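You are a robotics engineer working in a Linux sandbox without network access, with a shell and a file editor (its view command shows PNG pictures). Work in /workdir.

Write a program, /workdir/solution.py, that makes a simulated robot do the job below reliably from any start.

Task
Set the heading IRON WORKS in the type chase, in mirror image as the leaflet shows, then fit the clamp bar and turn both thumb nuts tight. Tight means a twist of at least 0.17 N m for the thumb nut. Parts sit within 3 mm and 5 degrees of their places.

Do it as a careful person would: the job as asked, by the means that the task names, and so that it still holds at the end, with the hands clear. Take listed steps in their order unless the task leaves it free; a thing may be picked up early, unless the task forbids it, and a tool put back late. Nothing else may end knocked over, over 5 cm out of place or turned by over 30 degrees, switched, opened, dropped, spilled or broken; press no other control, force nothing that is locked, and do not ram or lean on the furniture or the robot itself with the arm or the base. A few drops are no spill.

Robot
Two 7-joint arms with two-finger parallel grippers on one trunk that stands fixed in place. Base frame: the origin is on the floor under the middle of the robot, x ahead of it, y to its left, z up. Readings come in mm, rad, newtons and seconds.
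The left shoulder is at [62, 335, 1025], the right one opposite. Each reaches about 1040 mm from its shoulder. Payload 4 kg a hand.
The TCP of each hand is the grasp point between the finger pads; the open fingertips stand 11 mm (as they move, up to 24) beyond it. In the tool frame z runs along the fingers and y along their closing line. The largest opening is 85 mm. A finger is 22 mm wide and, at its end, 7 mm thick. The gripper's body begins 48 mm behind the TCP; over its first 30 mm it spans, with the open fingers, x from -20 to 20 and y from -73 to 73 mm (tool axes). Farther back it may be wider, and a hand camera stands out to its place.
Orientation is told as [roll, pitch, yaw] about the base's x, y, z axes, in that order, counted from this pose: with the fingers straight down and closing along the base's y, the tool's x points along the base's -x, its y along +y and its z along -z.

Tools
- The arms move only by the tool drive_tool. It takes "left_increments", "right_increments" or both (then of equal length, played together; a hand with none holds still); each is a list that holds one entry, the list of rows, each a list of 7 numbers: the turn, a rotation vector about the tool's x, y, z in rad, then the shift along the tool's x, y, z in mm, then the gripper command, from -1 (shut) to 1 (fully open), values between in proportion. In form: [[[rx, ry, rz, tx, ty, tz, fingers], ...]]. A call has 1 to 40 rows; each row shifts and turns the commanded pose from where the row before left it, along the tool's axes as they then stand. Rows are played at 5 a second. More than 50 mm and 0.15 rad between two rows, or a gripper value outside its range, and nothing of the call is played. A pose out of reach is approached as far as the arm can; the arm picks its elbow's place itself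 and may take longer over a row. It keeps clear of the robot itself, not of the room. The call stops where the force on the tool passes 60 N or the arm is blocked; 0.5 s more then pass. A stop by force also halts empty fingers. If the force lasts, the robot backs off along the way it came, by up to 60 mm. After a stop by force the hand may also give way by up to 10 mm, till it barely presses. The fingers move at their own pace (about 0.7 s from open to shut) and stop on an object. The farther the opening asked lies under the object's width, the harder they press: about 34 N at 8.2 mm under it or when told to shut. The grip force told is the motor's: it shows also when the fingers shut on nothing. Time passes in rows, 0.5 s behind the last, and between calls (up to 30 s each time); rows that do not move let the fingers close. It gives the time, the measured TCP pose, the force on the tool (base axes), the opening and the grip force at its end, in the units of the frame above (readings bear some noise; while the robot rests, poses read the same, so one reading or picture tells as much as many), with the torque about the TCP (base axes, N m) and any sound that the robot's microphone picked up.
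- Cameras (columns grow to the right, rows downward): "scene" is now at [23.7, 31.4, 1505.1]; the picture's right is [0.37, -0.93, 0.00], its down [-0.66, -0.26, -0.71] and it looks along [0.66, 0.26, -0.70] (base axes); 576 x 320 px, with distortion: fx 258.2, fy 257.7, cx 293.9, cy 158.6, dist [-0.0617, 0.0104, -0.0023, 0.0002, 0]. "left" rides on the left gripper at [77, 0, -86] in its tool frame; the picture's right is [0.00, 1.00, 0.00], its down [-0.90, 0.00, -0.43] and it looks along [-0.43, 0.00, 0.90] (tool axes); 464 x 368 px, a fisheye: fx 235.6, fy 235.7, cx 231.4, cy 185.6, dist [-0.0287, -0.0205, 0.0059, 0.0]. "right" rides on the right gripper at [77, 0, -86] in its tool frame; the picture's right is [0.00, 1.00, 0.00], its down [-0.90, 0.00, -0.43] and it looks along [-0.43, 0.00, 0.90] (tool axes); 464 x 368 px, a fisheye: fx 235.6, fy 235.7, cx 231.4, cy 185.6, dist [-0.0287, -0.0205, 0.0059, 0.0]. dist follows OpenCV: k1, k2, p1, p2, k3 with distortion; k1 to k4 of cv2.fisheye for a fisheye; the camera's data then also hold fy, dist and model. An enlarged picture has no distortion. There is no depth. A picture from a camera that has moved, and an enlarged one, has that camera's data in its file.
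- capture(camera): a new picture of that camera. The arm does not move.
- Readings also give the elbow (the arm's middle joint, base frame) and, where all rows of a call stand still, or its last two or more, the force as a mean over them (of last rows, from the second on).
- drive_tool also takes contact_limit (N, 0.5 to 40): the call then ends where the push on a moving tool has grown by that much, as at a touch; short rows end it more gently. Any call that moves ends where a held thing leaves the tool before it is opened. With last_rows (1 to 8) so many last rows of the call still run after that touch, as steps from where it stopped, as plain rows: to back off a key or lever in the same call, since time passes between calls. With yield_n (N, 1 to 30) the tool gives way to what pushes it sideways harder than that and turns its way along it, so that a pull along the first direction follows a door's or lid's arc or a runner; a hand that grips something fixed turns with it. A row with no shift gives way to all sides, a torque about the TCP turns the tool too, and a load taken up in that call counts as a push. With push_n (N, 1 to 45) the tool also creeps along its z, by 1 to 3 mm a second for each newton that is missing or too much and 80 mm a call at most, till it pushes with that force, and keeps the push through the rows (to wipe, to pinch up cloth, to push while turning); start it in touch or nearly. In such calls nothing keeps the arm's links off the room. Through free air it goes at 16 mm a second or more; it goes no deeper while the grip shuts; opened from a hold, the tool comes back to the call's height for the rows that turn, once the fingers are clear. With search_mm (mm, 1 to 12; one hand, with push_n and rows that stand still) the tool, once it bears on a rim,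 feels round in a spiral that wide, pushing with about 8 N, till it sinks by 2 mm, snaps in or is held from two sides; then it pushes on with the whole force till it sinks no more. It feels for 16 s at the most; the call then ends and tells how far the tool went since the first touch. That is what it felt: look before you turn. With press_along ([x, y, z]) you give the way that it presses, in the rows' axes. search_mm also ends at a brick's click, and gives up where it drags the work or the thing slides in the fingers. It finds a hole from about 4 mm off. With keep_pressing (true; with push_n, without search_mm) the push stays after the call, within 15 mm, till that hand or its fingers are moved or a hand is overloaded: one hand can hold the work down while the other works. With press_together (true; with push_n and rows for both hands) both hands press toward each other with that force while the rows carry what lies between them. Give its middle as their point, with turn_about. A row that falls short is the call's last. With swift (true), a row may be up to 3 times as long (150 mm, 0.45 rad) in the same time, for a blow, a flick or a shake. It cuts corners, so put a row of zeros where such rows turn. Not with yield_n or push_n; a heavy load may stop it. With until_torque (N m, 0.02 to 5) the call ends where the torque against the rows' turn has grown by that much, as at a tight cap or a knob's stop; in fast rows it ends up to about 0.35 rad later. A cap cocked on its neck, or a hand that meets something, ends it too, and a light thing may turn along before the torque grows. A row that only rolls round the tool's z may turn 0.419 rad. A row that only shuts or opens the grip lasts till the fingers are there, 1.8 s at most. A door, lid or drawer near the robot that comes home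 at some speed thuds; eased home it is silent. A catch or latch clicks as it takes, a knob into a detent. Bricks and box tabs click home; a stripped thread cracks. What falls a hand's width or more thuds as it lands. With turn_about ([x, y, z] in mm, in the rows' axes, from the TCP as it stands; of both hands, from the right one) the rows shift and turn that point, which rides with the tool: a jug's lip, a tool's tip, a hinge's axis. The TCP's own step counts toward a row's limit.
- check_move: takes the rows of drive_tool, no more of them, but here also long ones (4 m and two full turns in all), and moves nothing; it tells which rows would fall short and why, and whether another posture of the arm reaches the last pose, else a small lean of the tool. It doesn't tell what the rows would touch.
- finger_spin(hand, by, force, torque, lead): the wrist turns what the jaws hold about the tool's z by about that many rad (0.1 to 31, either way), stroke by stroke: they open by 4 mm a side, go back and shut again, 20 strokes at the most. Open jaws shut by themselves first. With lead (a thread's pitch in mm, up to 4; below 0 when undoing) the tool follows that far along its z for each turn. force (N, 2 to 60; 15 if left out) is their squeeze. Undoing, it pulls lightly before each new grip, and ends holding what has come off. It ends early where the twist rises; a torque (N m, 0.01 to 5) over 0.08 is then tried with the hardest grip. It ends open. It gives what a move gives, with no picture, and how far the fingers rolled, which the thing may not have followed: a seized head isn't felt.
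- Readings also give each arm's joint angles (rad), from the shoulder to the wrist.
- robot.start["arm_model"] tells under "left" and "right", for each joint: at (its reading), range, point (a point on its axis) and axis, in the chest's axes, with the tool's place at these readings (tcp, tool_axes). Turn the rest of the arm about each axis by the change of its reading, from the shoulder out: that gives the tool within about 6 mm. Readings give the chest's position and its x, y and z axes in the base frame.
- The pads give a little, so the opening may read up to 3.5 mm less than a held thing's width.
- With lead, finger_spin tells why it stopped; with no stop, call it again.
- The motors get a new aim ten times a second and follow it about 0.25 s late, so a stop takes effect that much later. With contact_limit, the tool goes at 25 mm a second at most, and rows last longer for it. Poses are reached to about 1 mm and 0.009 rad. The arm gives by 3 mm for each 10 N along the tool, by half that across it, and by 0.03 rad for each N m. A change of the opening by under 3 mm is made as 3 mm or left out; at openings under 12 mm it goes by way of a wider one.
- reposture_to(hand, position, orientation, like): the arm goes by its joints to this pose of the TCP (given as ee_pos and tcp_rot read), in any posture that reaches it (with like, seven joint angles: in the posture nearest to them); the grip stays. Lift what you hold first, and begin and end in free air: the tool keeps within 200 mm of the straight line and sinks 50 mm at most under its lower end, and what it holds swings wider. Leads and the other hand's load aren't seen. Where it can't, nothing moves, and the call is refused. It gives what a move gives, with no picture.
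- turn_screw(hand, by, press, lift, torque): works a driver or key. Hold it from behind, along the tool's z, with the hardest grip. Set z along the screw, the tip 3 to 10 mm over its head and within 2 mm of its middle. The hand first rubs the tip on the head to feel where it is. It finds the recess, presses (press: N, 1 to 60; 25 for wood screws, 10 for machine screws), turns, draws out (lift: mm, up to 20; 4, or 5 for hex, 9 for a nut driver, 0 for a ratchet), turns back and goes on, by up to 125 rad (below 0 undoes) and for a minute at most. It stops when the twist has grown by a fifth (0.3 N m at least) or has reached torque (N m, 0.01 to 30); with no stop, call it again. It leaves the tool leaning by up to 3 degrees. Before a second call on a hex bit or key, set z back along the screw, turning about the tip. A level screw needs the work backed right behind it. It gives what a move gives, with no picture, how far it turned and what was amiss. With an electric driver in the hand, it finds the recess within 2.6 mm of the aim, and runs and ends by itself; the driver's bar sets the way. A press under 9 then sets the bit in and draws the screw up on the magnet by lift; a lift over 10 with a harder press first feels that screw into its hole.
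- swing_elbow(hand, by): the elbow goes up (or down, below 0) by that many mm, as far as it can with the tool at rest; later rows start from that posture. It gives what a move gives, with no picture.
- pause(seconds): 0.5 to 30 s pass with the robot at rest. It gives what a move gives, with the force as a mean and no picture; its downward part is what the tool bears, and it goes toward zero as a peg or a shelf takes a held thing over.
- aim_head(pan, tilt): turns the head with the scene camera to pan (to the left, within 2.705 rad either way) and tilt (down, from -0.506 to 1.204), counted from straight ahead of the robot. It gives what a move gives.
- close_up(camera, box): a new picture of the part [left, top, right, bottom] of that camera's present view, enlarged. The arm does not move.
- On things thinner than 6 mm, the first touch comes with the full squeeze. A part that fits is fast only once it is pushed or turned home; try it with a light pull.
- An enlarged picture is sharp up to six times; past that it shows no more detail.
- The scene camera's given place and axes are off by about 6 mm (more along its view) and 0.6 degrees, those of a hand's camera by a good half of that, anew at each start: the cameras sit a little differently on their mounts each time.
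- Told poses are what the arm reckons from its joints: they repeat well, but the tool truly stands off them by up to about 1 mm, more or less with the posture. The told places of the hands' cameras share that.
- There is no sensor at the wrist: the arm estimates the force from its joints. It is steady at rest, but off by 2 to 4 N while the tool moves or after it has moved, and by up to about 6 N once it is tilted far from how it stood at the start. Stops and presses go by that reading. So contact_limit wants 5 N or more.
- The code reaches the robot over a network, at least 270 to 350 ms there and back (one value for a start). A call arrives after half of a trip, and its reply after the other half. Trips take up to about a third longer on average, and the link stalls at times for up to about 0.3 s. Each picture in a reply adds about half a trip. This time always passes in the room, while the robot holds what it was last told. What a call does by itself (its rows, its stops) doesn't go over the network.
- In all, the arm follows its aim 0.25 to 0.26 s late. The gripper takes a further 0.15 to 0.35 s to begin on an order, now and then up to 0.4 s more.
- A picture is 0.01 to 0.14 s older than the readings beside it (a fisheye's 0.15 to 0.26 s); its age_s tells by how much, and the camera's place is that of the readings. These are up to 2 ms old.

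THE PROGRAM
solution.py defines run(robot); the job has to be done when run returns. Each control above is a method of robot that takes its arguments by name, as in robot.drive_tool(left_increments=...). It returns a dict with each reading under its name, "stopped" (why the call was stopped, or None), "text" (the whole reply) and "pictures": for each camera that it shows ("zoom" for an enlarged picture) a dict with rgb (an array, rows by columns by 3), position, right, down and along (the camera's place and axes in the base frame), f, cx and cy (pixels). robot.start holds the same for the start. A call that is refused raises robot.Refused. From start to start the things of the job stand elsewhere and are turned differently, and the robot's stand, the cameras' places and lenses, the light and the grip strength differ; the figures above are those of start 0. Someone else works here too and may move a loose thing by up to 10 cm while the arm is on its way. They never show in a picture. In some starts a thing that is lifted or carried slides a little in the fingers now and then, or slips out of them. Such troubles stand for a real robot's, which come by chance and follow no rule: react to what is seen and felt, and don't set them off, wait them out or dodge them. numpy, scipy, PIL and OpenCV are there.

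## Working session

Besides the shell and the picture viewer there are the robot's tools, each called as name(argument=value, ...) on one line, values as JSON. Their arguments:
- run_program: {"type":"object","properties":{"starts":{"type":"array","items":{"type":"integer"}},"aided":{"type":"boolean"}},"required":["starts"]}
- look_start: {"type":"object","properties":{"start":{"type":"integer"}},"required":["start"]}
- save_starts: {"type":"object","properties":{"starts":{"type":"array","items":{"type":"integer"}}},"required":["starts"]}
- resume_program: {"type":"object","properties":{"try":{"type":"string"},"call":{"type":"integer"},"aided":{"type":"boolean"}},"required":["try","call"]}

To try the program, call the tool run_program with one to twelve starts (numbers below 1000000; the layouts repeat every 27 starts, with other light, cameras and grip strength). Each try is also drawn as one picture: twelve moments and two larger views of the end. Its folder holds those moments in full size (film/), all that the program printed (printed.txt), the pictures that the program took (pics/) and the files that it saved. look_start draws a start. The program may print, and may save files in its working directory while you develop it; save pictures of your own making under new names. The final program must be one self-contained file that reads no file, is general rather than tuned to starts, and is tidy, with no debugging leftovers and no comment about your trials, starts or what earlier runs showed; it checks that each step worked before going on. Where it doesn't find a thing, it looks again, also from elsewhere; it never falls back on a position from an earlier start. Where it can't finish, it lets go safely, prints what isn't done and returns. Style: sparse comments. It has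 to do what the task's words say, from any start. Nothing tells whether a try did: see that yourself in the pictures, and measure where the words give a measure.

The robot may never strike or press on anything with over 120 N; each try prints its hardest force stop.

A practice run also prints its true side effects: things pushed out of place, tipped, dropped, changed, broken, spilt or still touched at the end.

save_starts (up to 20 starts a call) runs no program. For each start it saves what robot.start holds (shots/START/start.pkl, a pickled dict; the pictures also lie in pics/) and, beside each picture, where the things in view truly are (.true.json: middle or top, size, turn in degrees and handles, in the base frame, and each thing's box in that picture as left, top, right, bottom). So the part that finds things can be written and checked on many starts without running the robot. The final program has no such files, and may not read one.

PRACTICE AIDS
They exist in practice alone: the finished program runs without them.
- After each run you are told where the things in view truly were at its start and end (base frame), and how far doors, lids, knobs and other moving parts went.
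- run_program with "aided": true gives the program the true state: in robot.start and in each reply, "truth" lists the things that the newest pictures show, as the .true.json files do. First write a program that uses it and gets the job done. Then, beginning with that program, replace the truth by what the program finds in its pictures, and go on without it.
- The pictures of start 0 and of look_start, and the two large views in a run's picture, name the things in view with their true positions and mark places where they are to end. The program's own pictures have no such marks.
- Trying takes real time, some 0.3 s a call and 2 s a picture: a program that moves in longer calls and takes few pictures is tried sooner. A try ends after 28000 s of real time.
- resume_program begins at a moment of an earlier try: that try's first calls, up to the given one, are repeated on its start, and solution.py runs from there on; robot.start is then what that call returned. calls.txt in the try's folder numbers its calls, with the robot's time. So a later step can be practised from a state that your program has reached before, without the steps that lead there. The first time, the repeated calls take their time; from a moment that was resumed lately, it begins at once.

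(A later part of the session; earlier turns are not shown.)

run_program(starts=[212,213,214,215,216,217,218,219,220,221,222,223])

```text
start 212: the program ran to its end; ended at 1018 s after 329 calls; force stops 0; side effects: none; picture: runs/044_start212/film.png
truly, at the start (base frame, mm): type chase middle [744.0, 238.0, 755.0], turned -102.0 degrees; spacing block middle [708.0, 11.0, 749.0], turned -154.0 degrees; letter i block middle [599.0, 622.0, 752.0], turned 41.0 degrees; letter r block middle [593.0, 491.0, 752.0], turned -130.0 degrees; letter o block middle [542.0, 60.0, 752.0], turned 180.0 degrees; letter n block middle [763.0, 389.0, 752.0], turned -164.0 degrees; spacing block middle [639.0, 537.0, 749.0], turned -81.0 degrees; letter w block middle [614.0, 149.0, 752.0], turned -91.0 degrees; letter o block middle [672.0, 396.0, 752.0], turned 172.0 degrees; letter r block middle [620.0, 354.0, 752.0], turned 173.0 degrees; letter k block middle [603.0, 82.0, 752.0], turned 22.0 degrees; letter s block middle [686.0, 497.0, 752.0], turned -88.0 degrees; clamp bar middle [749.0, -133.0, 745.0], turned -18.0 degrees; thumb nut middle [616.0, 224.0, 746.0], turned 142.0 degrees; thumb nut middle [746.0, 73.0, 746.0], turned -108.0 degrees; letter e block middle [690.0, 560.0, 752.0], turned -90.0 degrees
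truly, at the end (base frame, mm): type chase middle [723.0, 243.0, 755.0], turned -101.0 degrees; spacing block middle [752.0, 271.0, 759.0], turned -101.0 degrees; letter i block middle [734.0, 180.0, 762.0], turned 79.0 degrees; letter r block middle [737.0, 197.0, 762.0], turned -101.0 degrees; letter o block middle [694.0, 212.0, 762.0], turned 79.0 degrees; letter n block middle [747.0, 247.0, 762.0], turned 79.0 degrees; spacing block middle [731.0, 164.0, 759.0], turned 79.0 degrees; letter w block middle [688.0, 181.0, 762.0], turned -101.0 degrees; letter o block middle [742.0, 221.0, 762.0], turned -101.0 degrees; letter r block middle [698.0, 235.0, 762.0], turned -101.0 degrees; letter k block middle [703.0, 258.0, 762.0], turned -101.0 degrees; letter s block middle [707.0, 279.0, 762.0], turned -101.0 degrees; clamp bar middle [736.0, 309.0, 755.0], turned -101.0 degrees; thumb nut middle [767.0, 311.0, 766.0], turned 135.0 degrees; thumb nut middle [708.0, 322.0, 766.0], turned -108.0 degrees; chalk pack middle [670.0, -515.0, 750.0], turned 0.0 degrees
All is set and tight.

start 213: the program ran to its end; ended at 1477 s after 510 calls; force stops 0; side effects: none; picture: runs/044_start213/film.png
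truly, at the start (base frame, mm): type chase middle [702.0, 200.0, 755.0], turned 91.0 degrees; spacing block middle [579.0, -14.0, 749.0], turned 10.0 degrees; letter i block middle [585.0, 300.0, 752.0], turned 113.0 degrees; letter r block middle [771.0, 345.0, 752.0], turned -127.0 degrees; letter o block middle [637.0, 44.0, 752.0], turned 15.0 degrees; letter n block middle [678.0, 419.0, 752.0], turned -166.0 degrees; spacing block middle [829.0, 387.0, 749.0], turned -2.0 degrees; letter w block middle [556.0, -78.0, 752.0], turned 77.0 degrees; letter o block middle [636.0, 480.0, 752.0], turned 26.0 degrees; letter r block middle [611.0, 248.0, 752.0], turned 81.0 degrees; letter k block middle [816.0, 18.0, 752.0], turned -51.0 degrees; letter s block middle [550.0, 473.0, 752.0], turned -145.0 degrees; clamp bar middle [706.0, -201.0, 745.0], turned -85.0 degrees; thumb nut middle [587.0, 50.0, 746.0], turned -29.0 degrees; thumb nut middle [673.0, -99.0, 746.0], turned 10.0 degrees; letter e block middle [690.0, 560.0, 752.0], turned -90.0 degrees
truly, at the end (base frame, mm): type chase middle [712.0, 195.0, 755.0], turned 98.0 degrees; spacing block middle [679.0, 268.0, 759.0], turned 98.0 degrees; letter i block middle [682.0, 252.0, 762.0], turned 98.0 degrees; letter r block middle [684.0, 234.0, 762.0], turned 98.0 degrees; letter o block middle [729.0, 234.0, 762.0], turned 97.0 degrees; letter n block middle [691.0, 184.0, 762.0], turned -82.0 degrees; spacing block middle [694.0, 159.0, 759.0], turned -82.0 degrees; letter w block middle [725.0, 265.0, 762.0], turned 98.0 degrees; letter o block middle [687.0, 210.0, 762.0], turned 98.0 degrees; letter r block middle [732.0, 211.0, 762.0], turned 98.0 degrees; letter k block middle [735.0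, 188.0, 762.0], turned 98.0 degrees; letter s block middle [738.0, 166.0, 762.0], turned -82.0 degrees; clamp bar middle [720.0, 129.0, 755.0], turned 97.0 degrees; thumb nut middle [692.0, 117.0, 766.0], turned -26.0 degrees; thumb nut middle [673.0, -99.0, 746.0], turned 10.0 degrees; chalk pack middle [670.0, -515.0, 750.0], turned 0.0 degrees
K in line 2: it slipped out of the fingers; trying again
thumb nut 1: it has come off its stud; trying again
thumb nut 1: the fingers did not close on it; trying again
thumb nut 1: the fingers did not close on it; trying again
thumb nut 1: the fingers did not close on it; trying again
thumb nut 1: the fingers did not close on it; trying again
thumb nut 1: the fingers did not close on it; trying again
thumb nut 1: the fingers did not close on it; trying again
thumb nut 1: the fingers did not close on it; trying again
thumb nut 1: the fingers did not close on it; trying again
thumb nut 1: the fingers did not close on it; trying again
Not done: thumb nut 1, thumb nut 2

start 214: the program ran to its end; ended at 1080 s after 363 calls; force stops 0; side effects: none; picture: runs/044_start214/film.png
truly, at the start (base frame, mm): type chase middle [739.0, 184.0, 755.0], turned 174.0 degrees; spacing block middle [612.0, 285.0, 749.0], turned -107.0 degrees; letter i block middle [585.0, 191.0, 752.0], turned -49.0 degrees; letter r block middle [768.0, 305.0, 752.0], turned -134.0 degrees; letter o block middle [735.0, -66.0, 752.0], turned 120.0 degrees; letter n block middle [640.0, 431.0, 752.0], turned -109.0 degrees; spacing block middle [730.0, 377.0, 749.0], turned -118.0 degrees; letter w block middle [724.0, 6.0, 752.0], turned 86.0 degrees; letter o block middle [727.0, 450.0, 752.0], turned -97.0 degrees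; letter r block middle [624.0, 540.0, 752.0], turned -113.0 degrees; letter k block middle [587.0, 358.0, 752.0], turned -2.0 degrees; letter s block middle [694.0, 285.0, 752.0], turned -106.0 degrees; clamp bar middle [596.0, -173.0, 745.0], turned 119.0 degrees; thumb nut middle [552.0, -56.0, 746.0], turned 152.0 degrees; thumb nut middle [661.0, -15.0, 746.0], turned 48.0 degrees; letter e block middle [690.0, 560.0, 752.0], turned -90.0 degrees
truly, at the end (base frame, mm): type chase middle [728.0, 186.0, 755.0], turned 176.0 degrees; spacing block middle [758.0, 161.0, 759.0], turned 176.0 degrees; letter i block middle [666.0, 168.0, 762.0], turned -4.0 degrees; letter r block middle [684.0, 167.0, 762.0], turned 176.0 degrees; letter o block middle [692.0, 211.0, 762.0], turned 176.0 degrees; letter n block middle [734.0, 163.0, 762.0], turned 176.0 degrees; spacing block middle [650.0, 170.0, 759.0], turned 176.0 degrees; letter w block middle [662.0, 213.0, 762.0], turned 176.0 degrees; letter o block middle [708.0, 165.0, 762.0], turned 176.0 degrees; letter r block middle [716.0, 209.0, 762.0], turned 176.0 degrees; letter k block middle [739.0, 207.0, 762.0], turned 176.0 degrees; letter s block middle [761.0, 205.0, 762.0], turned 176.0 degrees; clamp bar middle [794.0, 181.0, 755.0], turned 176.0 degrees; thumb nut middle [804.0, 210.0, 766.0], turned 163.0 degrees; thumb nut middle [799.0, 150.0, 766.0], turned -43.0 degrees; chalk pack middle [670.0, -515.0, 750.0], turned 0.0 degrees
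All is set and tight.

start 215: the program ran to its end; ended at 1166 s after 365 calls; force stops 0; side effects: none; picture: runs/044_start215/film.png
truly, at the start (base frame, mm): type chase middle [775.0, 284.0, 755.0], turned -91.0 degrees; spacing block middle [775.0, 92.0, 749.0], turned -90.0 degrees; letter i block middle [797.0, 443.0, 752.0], turned 121.0 degrees; letter r block middle [735.0, 436.0, 752.0], turned 38.0 degrees; letter o block middle [563.0, 205.0, 752.0], turned -174.0 degrees; letter n block middle [589.0, 316.0, 752.0], turned 6.0 degrees; spacing block middle [654.0, 273.0, 749.0], turned -130.0 degrees; letter w block middle [652.0, 127.0, 752.0], turned 95.0 degrees; letter o block middle [625.0, 395.0, 752.0], turned 161.0 degrees; letter r block middle [662.0, 467.0, 752.0], turned 106.0 degrees; letter k block middle [555.0, 372.0, 752.0], turned -115.0 degrees; letter s block middle [596.0, 457.0, 752.0], turned -61.0 degrees; clamp bar middle [602.0, -119.0, 745.0], turned -108.0 degrees; thumb nut middle [626.0, 212.0, 746.0], turned 13.0 degrees; thumb nut middle [801.0, 145.0, 746.0], turned -11.0 degrees; letter e block middle [690.0, 560.0, 752.0], turned -90.0 degrees
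truly, at the end (base frame, mm): type chase middle [757.0, 288.0, 755.0], turned -92.0 degrees; spacing block middle [780.0, 320.0, 759.0], turned -92.0 degrees; letter i block middle [777.0, 228.0, 762.0], turned 88.0 degrees; letter r block middle [733.0, 277.0, 762.0], turned -92.0 degrees; letter o block middle [732.0, 253.0, 762.0], turned 88.0 degrees; letter n block middle [779.0, 296.0, 762.0], turned -92.0 degrees; spacing block middle [776.0, 212.0, 759.0], turned 88.0 degrees; letter w block middle [731.0, 222.0, 762.0], turned -92.0 degrees; letter o block middle [778.0, 269.0, 762.0], turned -92.0 degrees; letter r block middle [777.0, 245.0, 762.0], turned -92.0 degrees; letter k block middle [734.0, 300.0, 762.0], turned -92.0 degrees; letter s block middle [735.0, 322.0, 762.0], turned -92.0 degrees; clamp bar middle [759.0, 355.0, 755.0], turned -92.0 degrees; thumb nut middle [789.0, 362.0, 766.0], turned 17.0 degrees; thumb nut middle [729.0, 364.0, 766.0], turned -6.0 degrees; chalk pack middle [670.0, -515.0, 750.0], turned 0.0 degrees
clamp bar: it slipped out of the fingers; trying again
All is set and tight.

start 216: the program ran to its end; ended at 1312 s after 330 calls; force stops 0; side effects: none; picture: runs/044_start216/film.png
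truly, at the start (base frame, mm): type chase middle [728.0, 260.0, 755.0], turned -93.0 degrees; spacing block middle [608.0, -182.0, 749.0], turned 52.0 degrees; letter i block middle [795.0, 419.0, 752.0], turned 180.0 degrees; letter r block middle [836.0, 339.0, 752.0], turned 110.0 degrees; letter o block middle [670.0, -93.0, 752.0], turned 45.0 degrees; letter n block middle [622.0, 582.0, 752.0], turned -44.0 degrees; spacing block middle [547.0, 389.0, 749.0], turned -17.0 degrees; letter w block middle [814.0, 82.0, 752.0], turned -60.0 degrees; letter o block middle [557.0, 306.0, 752.0], turned -17.0 degrees; letter r block middle [671.0, 414.0, 752.0], turned -118.0 degrees; letter k block middle [604.0, 218.0, 752.0], turned 41.0 degrees; letter s block middle [629.0, 156.0, 752.0], turned 85.0 degrees; clamp bar middle [689.0, 9.0, 745.0], turned -10.0 degrees; thumb nut middle [604.0, 354.0, 746.0], turned 87.0 degrees; thumb nut middle [631.0, 94.0, 746.0], turned -62.0 degrees; letter e block middle [690.0, 560.0, 752.0], turned -90.0 degrees
truly, at the end (base frame, mm): type chase middle [728.0, 260.0, 755.0], turned -93.0 degrees; spacing block middle [752.0, 292.0, 759.0], turned 87.0 degrees; letter i block middle [747.0, 199.0, 762.0], turned 87.0 degrees; letter r block middle [705.0, 248.0, 762.0], turned -93.0 degrees; letter o block middle [704.0, 224.0, 762.0], turned -93.0 degrees; letter n block middle [751.0, 268.0, 762.0], turned 87.0 degrees; spacing block middle [747.0, 183.0, 759.0], turned 87.0 degrees; letter w block middle [702.0, 193.0, 762.0], turned -93.0 degrees; letter o block middle [750.0, 241.0, 762.0], turned 87.0 degrees; letter r block middle [748.0, 217.0, 762.0], turned -93.0 degrees; letter k block middle [706.0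, 271.0, 762.0], turned -93.0 degrees; letter s block middle [707.0, 294.0, 762.0], turned -93.0 degrees; clamp bar middle [731.0, 326.0, 755.0], turned -93.0 degrees; thumb nut middle [762.0, 333.0, 766.0], turned 60.0 degrees; thumb nut middle [702.0, 336.0, 766.0], turned -59.0 degrees; chalk pack middle [670.0, -515.0, 750.0], turned 0.0 degrees
All is set and tight.

start 217: the program ran to its end; ended at 1745 s after 417 calls; force stops 0; side effects: none; picture: runs/044_start217/film.png
truly, at the start (base frame, mm): type chase middle [732.0, 279.0, 755.0], turned -81.0 degrees; spacing block middle [568.0, 13.0, 749.0], turned 99.0 degrees; letter i block middle [713.0, 443.0, 752.0], turned 105.0 degrees; letter r block middle [599.0, 333.0, 752.0], turned 172.0 degrees; letter o block middle [793.0, 105.0, 752.0], turned -148.0 degrees; letter n block middle [544.0, 412.0, 752.0], turned -20.0 degrees; spacing block middle [599.0, 500.0, 749.0], turned 167.0 degrees; letter w block middle [619.0, 195.0, 752.0], turned -106.0 degrees; letter o block middle [714.0, 643.0, 752.0], turned -34.0 degrees; letter r block middle [531.0, 243.0, 752.0], turned -130.0 degrees; letter k block middle [689.0, 0.0, 752.0], turned 76.0 degrees; letter s block middle [775.0, 507.0, 752.0], turned 36.0 degrees; clamp bar middle [571.0, 104.0, 745.0], turned 71.0 degrees; thumb nut middle [659.0, -105.0, 746.0], turned 101.0 degrees; thumb nut middle [611.0, 262.0, 746.0], turned -52.0 degrees; letter e block middle [690.0, 560.0, 752.0], turned -90.0 degrees
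truly, at the end (base frame, mm): type chase middle [723.0, 281.0, 755.0], turned -81.0 degrees; spacing block middle [740.0, 316.0, 759.0], turned 99.0 degrees; letter i block middle [755.0, 225.0, 762.0], turned 99.0 degrees; letter r block middle [752.0, 242.0, 762.0], turned -81.0 degrees; letter o block middle [748.0, 266.0, 762.0], turned -81.0 degrees; letter n block middle [745.0, 293.0, 762.0], turned 99.0 degrees; spacing block middle [758.0, 209.0, 759.0], turned 99.0 degrees; letter w block middle [712.0, 210.0, 762.0], turned -81.0 degrees; letter o block middle [707.0, 241.0, 762.0], turned 99.0 degrees; letter r block middle [703.0, 265.0, 762.0], turned -81.0 degrees; letter k block middle [699.0, 287.0, 762.0], turned -81.0 degrees; letter s block middle [696.0, 309.0, 762.0], turned 99.0 degrees; clamp bar middle [713.0, 347.0, 755.0], turned -81.0 degrees; thumb nut middle [682.0, 350.0, 766.0], turned 127.0 degrees; thumb nut middle [742.0, 359.0, 766.0], turned -62.0 degrees; chalk pack middle [670.0, -515.0, 750.0], turned 0.0 degrees
spacer in line 1: it slipped out of the fingers; trying again
I in line 1: it has slid in the fingers; trying again
O in line 1: it has slid in the fingers; trying again
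O in line 1: it slipped out of the fingers; trying again
S in line 2: it slipped out of the fingers; trying again
All is set and tight.

start 218: the program ran to its end; ended at 961 s after 314 calls; force stops 0; side effects: none; picture: runs/044_start218/film.png
truly, at the start (base frame, mm): type chase middle [719.0, 187.0, 755.0], turned -92.0 degrees; spacing block middle [561.0, 183.0, 749.0], turned -156.0 degrees; letter i block middle [579.0, 408.0, 752.0], turned -131.0 degrees; letter r block middle [587.0, 669.0, 752.0], turned -99.0 degrees; letter o block middle [739.0, -100.0, 752.0], turned -106.0 degrees; letter n block middle [587.0, 242.0, 752.0], turned -70.0 degrees; spacing block middle [535.0, 328.0, 749.0], turned 107.0 degrees; letter w block middle [589.0, 15.0, 752.0], turned 148.0 degrees; letter o block middle [772.0, 443.0, 752.0], turned 75.0 degrees; letter r block middle [726.0, 389.0, 752.0], turned 103.0 degrees; letter k block middle [798.0, 47.0, 752.0], turned 79.0 degrees; letter s block middle [689.0, 465.0, 752.0], turned 0.0 degrees; clamp bar middle [562.0, -104.0, 745.0], turned -21.0 degrees; thumb nut middle [700.0, 23.0, 746.0], turned 107.0 degrees; thumb nut middle [681.0, 331.0, 746.0], turned -14.0 degrees; letter e block middle [690.0, 560.0, 752.0], turned -90.0 degrees
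truly, at the end (base frame, mm): type chase middle [716.0, 189.0, 755.0], turned -91.0 degrees; spacing block middle [737.0, 112.0, 759.0], turned 89.0 degrees; letter i block middle [737.0, 128.0, 762.0], turned -91.0 degrees; letter r block middle [693.0, 176.0, 762.0], turned -91.0 degrees; letter o block middle [693.0, 152.0, 762.0], turned 89.0 degrees; letter n block middle [739.0, 197.0, 762.0], turned 89.0 degrees; spacing block middle [740.0, 220.0, 759.0], turned 89.0 degrees; letter w block middle [692.0, 121.0, 762.0], turned -91.0 degrees; letter o block middle [738.0, 170.0, 762.0], turned 89.0 degrees; letter r block middle [738.0, 146.0, 762.0], turned -91.0 degrees; letter k block middle [694.0, 199.0, 762.0], turned -91.0 degrees; letter s block middle [694.0, 221.0, 762.0], turned -91.0 degrees; clamp bar middle [718.0, 255.0, 755.0], turned -91.0 degrees; thumb nut middle [748.0, 262.0, 766.0], turned 110.0 degrees; thumb nut middle [688.0, 264.0, 766.0], turned -30.0 degrees; chalk pack middle [670.0, -515.0, 750.0], turned 0.0 degrees
All is set and tight.

start 219: the program ran to its end; ended at 1176 s after 347 calls; force stops 0; side effects: none; picture: runs/044_start219/film.png
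truly, at the start (base frame, mm): type chase middle [720.0, 246.0, 755.0], turned -90.0 degrees; spacing block middle [625.0, 349.0, 749.0], turned 125.0 degrees; letter i block middle [715.0, 402.0, 752.0], turned 106.0 degrees; letter r block middle [679.0, 447.0, 752.0], turned 83.0 degrees; letter o block middle [556.0, -5.0, 752.0], turned 124.0 degrees; letter n block middle [677.0, 611.0, 752.0], turned -66.0 degrees; spacing block middle [818.0, 415.0, 749.0], turned -98.0 degrees; letter w block middle [821.0, 231.0, 752.0], turned 66.0 degrees; letter o block middle [552.0, 317.0, 752.0], turned 20.0 degrees; letter r block middle [564.0, 375.0, 752.0], turned 111.0 degrees; letter k block middle [746.0, 101.0, 752.0], turned 61.0 degrees; letter s block middle [754.0, 455.0, 752.0], turned -6.0 degrees; clamp bar middle [662.0, -6.0, 745.0], turned 152.0 degrees; thumb nut middle [637.0, 100.0, 746.0], turned 39.0 degrees; thumb nut middle [671.0, -183.0, 746.0], turned -166.0 degrees; letter e block middle [690.0, 560.0, 752.0], turned -90.0 degrees
truly, at the end (base frame, mm): type chase middle [720.0, 246.0, 755.0], turned -90.0 degrees; spacing block middle [742.0, 170.0, 759.0], turned -90.0 degrees; letter i block middle [742.0, 186.0, 762.0], turned 90.0 degrees; letter r block middle [743.0, 204.0, 762.0], turned -90.0 degrees; letter o block middle [743.0, 228.0, 762.0], turned -90.0 degrees; letter n block middle [742.0, 255.0, 762.0], turned 90.0 degrees; spacing block middle [742.0, 278.0, 759.0], turned -90.0 degrees; letter w block middle [697.0, 178.0, 762.0], turned -90.0 degrees; letter o block middle [697.0, 209.0, 762.0], turned 90.0 degrees; letter r block middle [697.0, 233.0, 762.0], turned -90.0 degrees; letter k block middle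 [697.0, 256.0, 762.0], turned -90.0 degrees; letter s block middle [697.0, 278.0, 762.0], turned -90.0 degrees; clamp bar middle [719.0, 313.0, 755.0], turned -90.0 degrees; thumb nut middle [749.0, 321.0, 766.0], turned 43.0 degrees; thumb nut middle [689.0, 320.0, 766.0], turned -144.0 degrees; chalk pack middle [670.0, -515.0, 750.0], turned 0.0 degrees
O in line 2: the fingers did not close on it; trying again
All is set and tight.

start 220: the program ran to its end; ended at 991 s after 328 calls; force stops 0; side effects: none; picture: runs/044_start220/film.png
truly, at the start (base frame, mm): type chase middle [708.0, 313.0, 755.0], turned -96.0 degrees; spacing block middle [651.0, -7.0, 749.0], turned 1.0 degrees; letter i block middle [711.0, 611.0, 752.0], turned -113.0 degrees; letter r block middle [527.0, 345.0, 752.0], turned 144.0 degrees; letter o block middle [637.0, 72.0, 752.0], turned 63.0 degrees; letter n block middle [813.0, 305.0, 752.0], turned -56.0 degrees; spacing block middle [524.0, 198.0, 749.0], turned -141.0 degrees; letter w block middle [798.0, 37.0, 752.0], turned 65.0 degrees; letter o block middle [830.0, 430.0, 752.0], turned -17.0 degrees; letter r block middle [571.0, 420.0, 752.0], turned -27.0 degrees; letter k block middle [533.0, 85.0, 752.0], turned 159.0 degrees; letter s block middle [770.0, 512.0, 752.0], turned -164.0 degrees; clamp bar middle [615.0, -133.0, 745.0], turned 166.0 degrees; thumb nut middle [686.0, 45.0, 746.0], turned 100.0 degrees; thumb nut middle [741.0, 88.0, 746.0], turned -18.0 degrees; letter e block middle [690.0, 560.0, 752.0], turned -90.0 degrees
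truly, at the end (base frame, mm): type chase middle [708.0, 313.0, 755.0], turned -95.0 degrees; spacing block middle [733.0, 343.0, 759.0], turned 86.0 degrees; letter i block middle [725.0, 251.0, 762.0], turned -95.0 degrees; letter r block middle [726.0, 268.0, 762.0], turned -95.0 degrees; letter o block middle [728.0, 292.0, 762.0], turned -95.0 degrees; letter n block middle [731.0, 319.0, 762.0], turned 86.0 degrees; spacing block middle [723.0, 235.0, 759.0], turned 85.0 degrees; letter w block middle [679.0, 247.0, 762.0], turned -95.0 degrees; letter o block middle [682.0, 278.0, 762.0], turned 85.0 degrees; letter r block middle [684.0, 302.0, 762.0], turned -95.0 degrees; letter k block middle [686.0, 325.0, 762.0], turned -95.0 degrees; letter s block middle [688.0, 347.0, 762.0], turned 85.0 degrees; clamp bar middle [714.0, 378.0, 755.0], turned -95.0 degrees; thumb nut middle [745.0, 384.0, 766.0], turned 121.0 degrees; thumb nut middle [685.0, 390.0, 766.0], turned -13.0 degrees; chalk pack middle [670.0, -515.0, 750.0], turned 0.0 degrees
All is set and tight.

start 221: the program ran to its end; ended at 1098 s after 351 calls; force stops 0; side effects: none; picture: runs/044_start221/film.png
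truly, at the start (base frame, mm): type chase middle [721.0, 173.0, 755.0], turned -91.0 degrees; spacing block middle [819.0, 15.0, 749.0], turned 57.0 degrees; letter i block middle [746.0, 497.0, 752.0], turned -91.0 degrees; letter r block middle [580.0, 653.0, 752.0], turned -6.0 degrees; letter o block middle [709.0, -175.0, 752.0], turned 64.0 degrees; letter n block middle [740.0, 418.0, 752.0], turned 31.0 degrees; spacing block middle [609.0, 451.0, 749.0], turned 36.0 degrees; letter w block middle [627.0, 311.0, 752.0], turned -156.0 degrees; letter o block middle [593.0, 234.0, 752.0], turned -73.0 degrees; letter r block middle [651.0, 373.0, 752.0], turned -36.0 degrees; letter k block middle [559.0, 337.0, 752.0], turned 145.0 degrees; letter s block middle [746.0, 349.0, 752.0], turned 9.0 degrees; clamp bar middle [657.0, -33.0, 745.0], turned 23.0 degrees; thumb nut middle [820.0, 296.0, 746.0], turned -80.0 degrees; thumb nut middle [595.0, -122.0, 746.0], turned 14.0 degrees; letter e block middle [690.0, 560.0, 752.0], turned -90.0 degrees
truly, at the end (base frame, mm): type chase middle [707.0, 180.0, 755.0], turned -91.0 degrees; spacing block middle [730.0, 212.0, 759.0], turned 89.0 degrees; letter i block middle [728.0, 120.0, 762.0], turned -91.0 degrees; letter r block middle [684.0, 168.0, 762.0], turned -91.0 degrees; letter o block middle [684.0, 144.0, 762.0], turned -91.0 degrees; letter n block middle [730.0, 189.0, 762.0], turned 89.0 degrees; spacing block middle [728.0, 104.0, 759.0], turned -91.0 degrees; letter w block middle [683.0, 113.0, 762.0], turned -91.0 degrees; letter o block middle [729.0, 162.0, 762.0], turned -91.0 degrees; letter r block middle [728.0, 138.0, 762.0], turned -91.0 degrees; letter k block middle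 [684.0, 191.0, 762.0], turned -91.0 degrees; letter s block middle [685.0, 213.0, 762.0], turned -91.0 degrees; clamp bar middle [708.0, 247.0, 755.0], turned -91.0 degrees; thumb nut middle [678.0, 255.0, 766.0], turned -110.0 degrees; thumb nut middle [738.0, 254.0, 766.0], turned 27.0 degrees; chalk pack middle [670.0, -515.0, 750.0], turned 0.0 degrees
I in line 1: it has slid in the fingers; trying again
All is set and tight.

start 222: the program ran to its end; ended at 1160 s after 316 calls; force stops 0; side effects: none; picture: runs/044_start222/film.png
truly, at the start (base frame, mm): type chase middle [694.0, 283.0, 755.0], turned 93.0 degrees; spacing block middle [820.0, 5.0, 749.0], turned -117.0 degrees; letter i block middle [802.0, 415.0, 752.0], turned 86.0 degrees; letter r block middle [713.0, 427.0, 752.0], turned 65.0 degrees; letter o block middle [622.0, -36.0, 752.0], turned -65.0 degrees; letter n block middle [556.0, 368.0, 752.0], turned -165.0 degrees; spacing block middle [664.0, 441.0, 749.0], turned -2.0 degrees; letter w block middle [637.0, 72.0, 752.0], turned -125.0 degrees; letter o block middle [688.0, 636.0, 752.0], turned -46.0 degrees; letter r block middle [787.0, 63.0, 752.0], turned -11.0 degrees; letter k block middle [562.0, 305.0, 752.0], turned 160.0 degrees; letter s block middle [683.0, 490.0, 752.0], turned -178.0 degrees; clamp bar middle [719.0, -183.0, 745.0], turned -134.0 degrees; thumb nut middle [658.0, 148.0, 746.0], turned -25.0 degrees; thumb nut middle [566.0, 143.0, 746.0], turned 167.0 degrees; chalk pack middle [670.0, -515.0, 750.0], turned 0.0 degrees
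truly, at the end (base frame, mm): type chase middle [694.0, 283.0, 755.0], turned 93.0 degrees; spacing block middle [673.0, 250.0, 759.0], turned -87.0 degrees; letter i block middle [668.0, 342.0, 762.0], turned 93.0 degrees; letter r block middle [669.0, 324.0, 762.0], turned 93.0 degrees; letter o block middle [670.0, 300.0, 762.0], turned -87.0 degrees; letter n block middle [671.0, 273.0, 762.0], turned -87.0 degrees; spacing block middle [667.0, 358.0, 759.0], turned 93.0 degrees; letter w block middle [712.0, 352.0, 762.0], turned 93.0 degrees; letter o block middle [714.0, 321.0, 762.0], turned -87.0 degrees; letter r block middle [715.0, 297.0, 762.0], turned 93.0 degrees; letter k block middle [717.0, 274.0, 762.0], turned 93.0 degrees; letter s block middle [718.0, 252.0, 762.0], turned 93.0 degrees; clamp bar middle [697.0, 217.0, 755.0], turned 93.0 degrees; thumb nut middle [728.0, 210.0, 766.0], turned -9.0 degrees; thumb nut middle [668.0, 207.0, 766.0], turned 166.0 degrees; chalk pack middle [670.0, -515.0, 750.0], turned 0.0 degrees
All is set and tight.

start 223: the program ran to its end; ended at 1040 s after 353 calls; force stops 0; side effects: none; picture: runs/044_start223/film.png
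truly, at the start (base frame, mm): type chase middle [722.0, 263.0, 755.0], turned 176.0 degrees; spacing block middle [720.0, 400.0, 749.0], turned 95.0 degrees; letter i block middle [647.0, 508.0, 752.0], turned 84.0 degrees; letter r block middle [793.0, 500.0, 752.0], turned -135.0 degrees; letter o block middle [576.0, 304.0, 752.0], turned 93.0 degrees; letter n block middle [643.0, 648.0, 752.0], turned -130.0 degrees; spacing block middle [596.0, 409.0, 749.0], turned -170.0 degrees; letter w block middle [583.0, 118.0, 752.0], turned -171.0 degrees; letter o block middle [774.0, 369.0, 752.0], turned 100.0 degrees; letter r block middle [555.0, 518.0, 752.0], turned -23.0 degrees; letter k block middle [668.0, 363.0, 752.0], turned 108.0 degrees; letter s block middle [572.0, 218.0, 752.0], turned -113.0 degrees; clamp bar middle [601.0, -103.0, 745.0], turned -148.0 degrees; thumb nut middle [694.0, 80.0, 746.0], turned -4.0 degrees; thumb nut middle [693.0, 24.0, 746.0], turned -39.0 degrees; letter e block middle [690.0, 560.0, 752.0], turned -90.0 degrees
truly, at the end (base frame, mm): type chase middle [707.0, 272.0, 755.0], turned 176.0 degrees; spacing block middle [738.0, 247.0, 759.0], turned -4.0 degrees; letter i block middle [646.0, 254.0, 762.0], turned -4.0 degrees; letter r block middle [696.0, 295.0, 762.0], turned 176.0 degrees; letter o block middle [672.0, 297.0, 762.0], turned 176.0 degrees; letter n block middle [714.0, 249.0, 762.0], turned 176.0 degrees; spacing block middle [629.0, 255.0, 759.0], turned 176.0 degrees; letter w block middle [641.0, 299.0, 762.0], turned 176.0 degrees; letter o block middle [687.0, 251.0, 762.0], turned 176.0 degrees; letter r block middle [663.0, 253.0, 762.0], turned 176.0 degrees; letter k block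 middle [719.0, 293.0, 762.0], turned 176.0 degrees; letter s block middle [741.0, 292.0, 762.0], turned 176.0 degrees; clamp bar middle [773.0, 268.0, 755.0], turned 177.0 degrees; thumb nut middle [779.0, 237.0, 766.0], turned -7.0 degrees; thumb nut middle [783.0, 296.0, 766.0], turned 158.0 degrees; chalk pack middle [670.0, -515.0, 750.0], turned 0.0 degrees
I in line 1: it slipped out of the fingers; trying again
All is set and tight.
```

```bash
cd /workdir && ls && cmp solution.py solution_v7.py && tail -60 runs/044_start213/calls.txt | cut -c1-220 && cat runs/044_start213/printed.txt | tail -30
```

```text
dev
pics
runs
shots
solution.py
solution_v6.py
solution_v7.py
src
src_v1
src_v2
src_v3
src_v4
src_v5
src_v6
src_v7
start0
summ.py
summ.txt
tmp_a.png
v.png
v2.png
451 1295.1 s drive_tool
452 1295.4 s close_up
453 1307.1 s drive_tool
454 1307.4 s close_up
455 1308.8 s drive_tool
456 1311.0 s drive_tool
457 1312.6 s drive_tool
458 1314.0 s drive_tool
459 1315.0 s drive_tool
460 1318.7 s drive_tool
461 1319.0 s close_up
462 1324.2 s drive_tool
463 1324.5 s close_up
464 1329.3 s drive_tool
465 1329.6 s close_up
466 1334.0 s drive_tool
467 1334.2 s close_up
468 1341.4 s drive_tool
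469 1341.7 s close_up
470 1357.2 s drive_tool
471 1357.5 s close_up
472 1358.9 s drive_tool
473 1361.3 s drive_tool
474 1362.7 s drive_tool
475 1364.1 s drive_tool
476 1365.1 s drive_tool
477 1370.1 s drive_tool
478 1370.4 s close_up
479 1375.8 s drive_tool
480 1376.0 s close_up
481 1382.2 s drive_tool
482 1382.4 s close_up
483 1386.8 s drive_tool
484 1387.1 s close_up
485 1394.3 s drive_tool
486 1394.5 s close_up
487 1409.5 s drive_tool
488 1409.8 s close_up
489 1413.4 s drive_tool
490 1413.7 s close_up
491 1419.3 s drive_tool
492 1419.6 s close_up
493 1424.9 s drive_tool
494 1425.2 s close_up
495 1429.6 s drive_tool
496 1429.9 s close_up
497 1437.0 s drive_tool
498 1437.3 s close_up
499 1452.6 s drive_tool
500 1452.9 s close_up
501 1454.2 s drive_tool
502 1456.5 s drive_tool
503 1457.9 s drive_tool
504 1459.2 s drive_tool
505 1461.1 s drive_tool
506 1463.9 s drive_tool
507 1464.2 s close_up
508 1468.5 s drive_tool
509 1468.8 s close_up
510 1477.1 s drive_tool
K in line 2: it slipped out of the fingers; trying again
thumb nut 1: it has come off its stud; trying again
thumb nut 1: the fingers did not close on it; trying again
thumb nut 1: the fingers did not close on it; trying again
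thumb nut 1: the fingers did not close on it; trying again
thumb nut 1: the fingers did not close on it; trying again
thumb nut 1: the fingers did not close on it; trying again
thumb nut 1: the fingers did not close on it; trying again
thumb nut 1: the fingers did not close on it; trying again
thumb nut 1: the fingers did not close on it; trying again
thumb nut 1: the fingers did not close on it; trying again
Not done: thumb nut 1, thumb nut 2
```

```bash
cd /workdir && cat src/f_job.py
```

```text
# ---------------------------------------------------------------- the job

class Job(Handler):
    def __init__(self, robot):
        super().__init__(robot)
        self.drawn = np.zeros(3)

    def run(self):
        for _ in range(5 * len(STEPS)):
            if not self.todo or self.setbacks > 9:
                break
            step = self.todo[0]
            try:
                if self.table is None:
                    self.survey()
                self.put_right()
                if step is self.todo[0]:
                    self.fit(step)
                    self.done.add(step)
                    self.setbacks = 0
                    self.disturbed = self.todo[:1] == [BAR]
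            except (Trouble, self.robot.Refused) as trouble:
                print(f"{step.name}: {trouble}; trying again")
                self.setbacks += 1
            except DeadEnd as trouble:
                print(f"{step.name}: {trouble}")
                break

    def finish(self):
        """Lets go, checks the whole work once more and takes the hands away."""
        for action in (self.empty_hand, self.put_chase_back, self.inspect, lambda: self.park(self.active or self.left)):
            try:
                action()
            except (Trouble, self.robot.Refused) as trouble:
                print(trouble)
        print("Not done: " + ", ".join(step.name for step in self.todo) if self.todo else "All is set and tight.")

    def inspect(self):
        if self.done:
            views = self.look_over_chase()
            for step in set(self.done):
                part = self.measure(step, views)
                if part is None or norm(self.offset(step, part)) > 3:
                    self.done.remove(step)

    # ------------------------------------------------------------ putting things right

    def empty_hand(self):
        if self.held:
            pose = self.free_place(self.held, self.grasp, face_up(self.held.pose))
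            if pose is None:
                raise Trouble("there is no room to put it down")
            self.put_down(pose)

    def put_right(self):
        """Deals with whatever is held, lost or astray in the chase."""
        self.empty_hand()
        for _ in range(2 * len(STEPS)):
            self.find_lost()
            strays = [part for part in self.loose if self.on_chase(part)]
            if strays:
                self.shift(max(strays, key=lambda part: 5 * part.centre[2] - apply(inv(self.chase), part.centre)[0]))
                self.disturbed = True
            elif self.disturbed:
                self.take_stock()
            else:
                return

    def look_over_chase(self):
        for _ in range(2):
            views = list(itertools.islice(self.look_from_sides(self.spot(self.chase, 20), 0.5), 2))
            if self.track_chase(views):
                return views
            self.find_chase()
        raise Trouble("the chase is not to be seen")

    def take_stock(self):
        """Checks the type that is set; closes gaps in it, and takes back the steps of what has left its channel."""
        views = self.look_over_chase()
        self.disturbed = False
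        for line in TYPE_LINES if BAR not in self.done else ():
            line = [step for step in line if step in self.done]
            parts = [self.measure(step, views) or self.measure(step, views, 70) for step in line]
            if None in parts:
                for step, part in list(zip(line, parts))[parts.index(None):]:
                    self.done.remove(step)
                    if part:
                        self.loose.append(part)
                    else:
                        self.lose(Part(step.kind, self.chase @ step.place))
            elif parts:
                self.close_gap(line[-1], parts[-1])

    # ------------------------------------------------------------ bringing the chase within reach

    def chase_in_reach(self, chase, margin=0.0):
        away = chase[:3, 3] - self.left.shoulder
        chase = shifted(chase, margin * away * [1, 1, 0] / norm(away[:2]))
        return all(self.fitting_grips(step, chase)[1] for step in self.todo)

    def draw_chase_near(self):
        arm = self.left
        toward = arm.bearing(self.chase[:3, 3]) + PI
        plans = []
        for angle in toward + np.arange(-4, 5) / 5:
            ways = (d * np.array([np.cos(angle), np.sin(angle), 0]) for d in range(10, 200, 4))
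            way = next((w for w in ways if self.chase_in_reach(shifted(self.chase, w), 8)), None)
            if way is not None:
                swept = [(shifted(self.chase, t * way), SHAPES["chase"].box) for t in (0.3, 0.65, 1)]
                blockers = [part for part in self.loose if any(
                    box_distance(apply(inv(pose), part.centre), box) < norm(part.shape.size[:2]) / 2 + 8
                    for pose, box in swept)]
                cost = norm(way) + sum(4 if part.kind in NEEDED else 500 for part in blockers)
                plans.append((cost, way, swept, blockers))
        if not plans:
            raise Trouble("the chase cannot be brought within reach")
        _, way, swept, blockers = min(plans, key=lambda plan: plan[0])
        if blockers:
            return self.shift(blockers[0], keep_off=swept)
        options = [(abs(x) / 20 + abs(y) / 15 + 10 * abs(lean), arm,
                    pinch(width, x, y, FLOOR + 2 + 11 * abs(lean), yaw, lean), width)
                   for y, width in ((0, 14.5), (46.3, 17.4), (-46.3, 17.4)) for x in range(-25, 70, 15)
                   for yaw in (0, PI) for lean in (0, 0.2, -0.2, 0.4, -0.4)]
        options += [(8 + 10 * abs(lean), arm, pinch(14, WALL + 7, y, FLOOR + 2 + 11 * abs(lean), yaw, lean), 14)
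                    for y in (LINE_Y, -LINE_Y) for yaw in (PI / 2, -PI / 2) for lean in (0, 0.2, -0.2)]
        obstacles = [part.solid for part in self.loose] + self.fitted()
        for grasp in self.workable(Part("chase", self.chase), options, obstacles, 40):
            end = shifted(self.chase @ grasp.grip, way)
            if arm.slack(end) > 0 and self.clearance(end, grasp.width + 8, obstacles) > 1:
                return self.drag_chase(grasp, way)
        raise Trouble("the chase cannot be gripped")

    def drag_chase(self, grasp, way):
        arm = grasp.arm
        self.go(arm, raised(self.chase @ grasp.grip, HOVER), grasp.width + 10)
        if not self.track_chase([arm.look_round(self.spot(self.chase), 0.6)]):
            return self.find_chase()
        hand = self.chase @ grasp.grip
        arm.move(raised(hand, 22), settle=1)
        self.disturbed = True
        if arm.drive(hand, contact_limit=8) and arm.pose[2, 3] > hand[2, 3] + 2:
            raise Trouble("the fingers met something over the chase")
        arm.fingers(0)
        if abs(arm.opening - grasp.width) < 3:
            arm.drive(shifted(hand, way * (1 + 2 / norm(way))), shifted(hand, way), step=6.0)
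            way = (arm.pose[:3, 3] - hand[:3, 3]) * [1, 1, 0]
            self.chase, self.drawn = shifted(self.chase, way), self.drawn + way
        arm.fingers(grasp.width + 8)
        self.go(arm, raised(arm.aim, HOVER + 20), grasp.width + 8)
        if not self.track_chase([arm.look_round(self.spot(self.chase), 0.6)]):
            self.find_chase()
        self.disturbed = False

    def put_chase_back(self):
        """Pushes the finished chase back, along its own axes, to near where it stood."""
        arm = self.left
        for k in (0, 1) if not self.todo else ():
            length = self.drawn @ self.chase[:3, k]
            if abs(length) > 25:
                out = np.sign(length) * self.chase[:3, k]
                tips = shifted(self.chase @ flat(z=4, yaw=k * PI / 2), (SHAPES["chase"].size[k] / 2 + 21) * out)
                hand = self.shut_hand_at(tips, 50)
                if not arm.drive(hand, contact_limit=8):
                    arm.drive(shifted(hand, -abs(length) * out), contact_limit=40, step=2.0)
                    self.chase = shifted(self.chase, min(0, (arm.pose - hand)[:3, 3] @ out + 10) * out)
                    arm.move(shifted(arm.pose, 8 * out))
                self.look_over_chase()

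    # ------------------------------------------------------------ fitting

    def fit(self, step):
        if step is self.on_thread:
            self.go(self.left, raised(self.hand_at_nut(step), HOVER), 36)
            self.left.move(self.hand_at_nut(step))
            return self.tighten(step)
        for _ in range(12):
            if self.chase_in_reach(self.chase, 0 if self.done else 5):
                break
            self.draw_chase_near()
            self.find_lost()
        self.take(step)
        self.inspect_hold()
        self.carry(self.chase @ step.place)
        self.allow_for_slide()
        self.line_up()
        self.disturbed = True
        dict(bar=self.fit_bar, nut=self.fit_nut).get(step.kind, self.fit_block)(step)

    def look_at_hold(self):
        part = self.held
        return self.left.look(apply(part.pose, corners(np.add(bounds(part.kind), [[-7], [7]]))))

    def pose_in_hand(self, view, pose, spread=(3, 0.4, 3, 0.3, 10, 0.5), **how):
        """The held part's pose in the hand's frame by a picture, starting from such a pose, and how well it fits."""
        middle = view.hand @ flat(z=5 - fingertip(self.grasp.width))
        pose, quality = refine([view], self.held.shape, view.hand @ pose, spread, middle=middle, **how)
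        return inv(view.hand) @ pose, quality

    def inspect_hold(self):
        """While the part still stands, learns where along the pads it sits, and how it looks there."""
        view = self.look_at_hold()
        expected = inv(view.hand) @ self.held.pose
        standing, _ = self.pose_in_hand(view, expected, (2, 0.4, 0.05, 0.1, 0.1, 0.5), starts=guesses((-2, 0, 2)))
        self.grasp.seen, quality = self.pose_in_hand(view, standing, starts=guesses(z=(0, -1.5)))
        if quality < 0.35:
            self.lose(self.release(self.grasp.spare))
            raise Trouble("the fingers hold something else than was expected")
        self.grasp.grip = self.grasp.grip @ flat(x=(expected - standing)[0, 3])

    def allow_for_slide(self):
        part, grasp, seen = self.held, self.grasp, self.grasp.seen
        view = self.look_at_hold()
        same = self.pose_in_hand(view, seen, starts=guesses())
        other = self.pose_in_hand(view, seen, starts=guesses((-3, 0, 3), z=(1, -2, -5), pitch=(-12, 0, 12)))
        now, quality = other if other[1] > same[1] + 0.04 else same
        slide = now @ inv(seen)
        tips = np.array([0, 0, 5 - fingertip(grasp.width)])
        shift, turn = apply(slide, tips) - tips, rotation_vector(slide)[1]
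        if quality > 0.35 and (norm(shift) > 1.8 or abs(turn) > 0.07):
            grasp.grip = grasp.grip @ inv(frame(tips + shift * [1, 0, 1], (0, turn, 0)) @ frame(-tips))
            part.pose, grasp.seen = self.left.pose @ inv(grasp.grip), now
        if quality < 0.35 or abs(shift[0]) > 3 or abs(shift[2]) > 5 or abs(turn) > 0.2:
            raise Trouble("it has slid in the fingers")

    def line_up(self):
        """Measures the chase under the held part."""
        arm = self.left
        if not self.track_chase([arm.look_round(apply(arm.pose, (-15, 0, -60)), 0.62)], [self.held.solid]):
            self.disturbed = True
            self.find_chase()
            raise Trouble("the chase is not where it was")

    def at(self, step, x=0.0, y=0.0, z=0.0):
        return self.chase @ flat(x, y, z) @ step.place

    def height(self, step):
        return self.offset(step, self.held)[2]

    def check(self, step):
        """Lifts the hand off the part just fitted, and measures that part."""
        arm, place = self.left, self.at(step)
        arm.move(raised(arm.aim, 35))
        views = [arm.look_round(apply(place, (0, 0, 12)), 0.55)]
        self.track_chase(views, [(place, bounds(step.kind))])
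        part = self.measure(step, views) or self.measure(step, self.look_over_chase())
        if part is None:
            self.miss(step)
            raise Trouble("it is not seen in its place")
        return part

    def miss(self, step):
        """Notes that a step's part is not in its place, but somewhere near."""
        self.done.discard(step)
        self.on_thread = None
        self.lose(Part(step.kind, self.at(step)))

    def fit_block(self, step):
        # Pressing down bends the arm outward, so a block goes in more easily from the robot's side.
        inward = -np.sign(self.chase[:2, 1] @ self.left.wrist(self.chase)[:2])
        for x, y in ((-3, 0.4 * inward), (-4.5, 1.4 * inward), (-6, -inward)):
            self.bear(self.at(step, x, y, 26), settle=1)
            self.left.arrived()
            self.bear(self.at(step, x, y, 13), contact_limit=8, settle=0)
            if self.height(step) < 17:
                self.bear(self.at(step, x, y, 0.4), contact_limit=22)
            if self.height(step) < 3.5:
                break
        else:
            raise Trouble("it did not go into the channel")
        self.push_along(3 - self.offset(step, self.held)[0], 9)
        self.release(4.0)
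        self.close_gap(step, self.check(step))

    def push_along(self, distance, force):
        arm = self.left
        way = distance * self.chase[:3, 0]
        arm.drive(shifted(arm.aim, way), contact_limit=force, step=max(1.0, abs(distance) / 25))

    def shut_hand_at(self, tips, height):
        """Takes the shut fingers to above a pose of their tips, and returns the hand's pose down there."""
        arm = self.left
        hands = [tips @ flat(z=fingertip(0), yaw=yaw) for yaw in (0, PI)]
        hand = max(hands, key=lambda hand: min(self.slack(arm, hand, height), self.room(hand, 0)))
        self.go(arm, raised(hand, height), 0)
        return hand

    def close_gap(self, step, part):
        """Pushes a line of type up to the end wall by its last block."""
        arm = self.left
        for _ in range(2):
            gap = -self.offset(step, part)[0]
            if gap < 1.5:
                return
            hand = self.shut_hand_at(self.at(step, -gap - part.shape.size[0] / 2 - 13.5, z=5), 45)
            arm.drive(hand, contact_limit=8)
            if arm.pose[2, 3] < hand[2, 3] + 8:
                self.push_along(gap + 5, 14)
                arm.drive(shifted(arm.pose, -2 * self.chase[:3, 0]), settle=0)
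            arm.move(raised(arm.aim, 25), settle=0)
            arm.gap = 34.0
            part = self.check(step)

    def fit_bar(self, step):
        arm = self.left
        self.bear(self.at(step, -0.3, z=24), settle=1)
        arm.arrived()
        self.bear(self.at(step, -0.3, z=14.3), contact_limit=8)
        if self.height(step) > 17.5:
            self.bear(push_n=9, search_mm=3)
            arm.aim = arm.pose
        if self.height(step) > 17.5:
            raise Trouble("it did not go over the studs")
        self.release(6.0)
        hand = self.shut_hand_at(self.at(step) @ flat(HOLE_X, 0, 10, PI / 2), 35)
        arm.drive(raised(hand, -3), contact_limit=15)
        seated = arm.pose[2, 3] < hand[2, 3] + 2
        arm.move(raised(arm.aim, 20), settle=0)
        arm.gap = OPEN
        if not seated:
            self.miss(step)
            raise Trouble("it does not sit flat")
        self.check(step)

    def fit_nut(self, step):
        arm, nut = self.left, self.held
        self.bear(self.at(step, z=14), settle=1)
        arm.arrived()
        self.bear(self.at(step, z=1.5), contact_limit=6, step=2.0)
        on_rim = self.height(step) > 8.6
        if on_rim:
            self.bear(push_n=8, search_mm=4)
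            arm.aim = arm.pose
        if on_rim or self.height(step) < 4:
            self.allow_for_slide()
        if self.height(step) < 4:
            nut.pose, self.grasp.grip = nut.pose @ NUT_OVER, NUT_OVER @ self.grasp.grip
            raise Trouble("it slides over the thread, so it is upside down")
        self.held, self.on_thread = None, step
        self.tighten(step)

    def hand_at_nut(self, step):
        """The fingers round a nut, high enough to stay off the bar while they follow it down."""
        point = self.at(step, z=6 + fingertip(24))[:3, 3]
        return flat(*point, self.left.bearing(point) + PI)

    def tighten(self, step):
        for _ in range(3):
            tight = self.run_down(step)
            if self.offset(step, self.check(step))[2] < 1.5 and tight:
                return
            self.left.move(self.hand_at_nut(step))
        raise DeadEnd("it does not run down tight")

    def run_down(self, step):
        """Turns a nut until it has twice withstood the twist, which eases off if the fingers keep slipping."""
        arm, stops = self.left, 0
        for torque in TWISTS:
            stops += arm.spin(torque) >= TWISTS[-1]
            if arm.opening < 28:
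                self.miss(step)
                raise Trouble("it has come off its stud")
            arm.move(self.hand_at_nut(step))
            if stops == 2:
                return True
        return False


def run(robot):
    job = Job(robot)
    job.run()
    job.finish()
```

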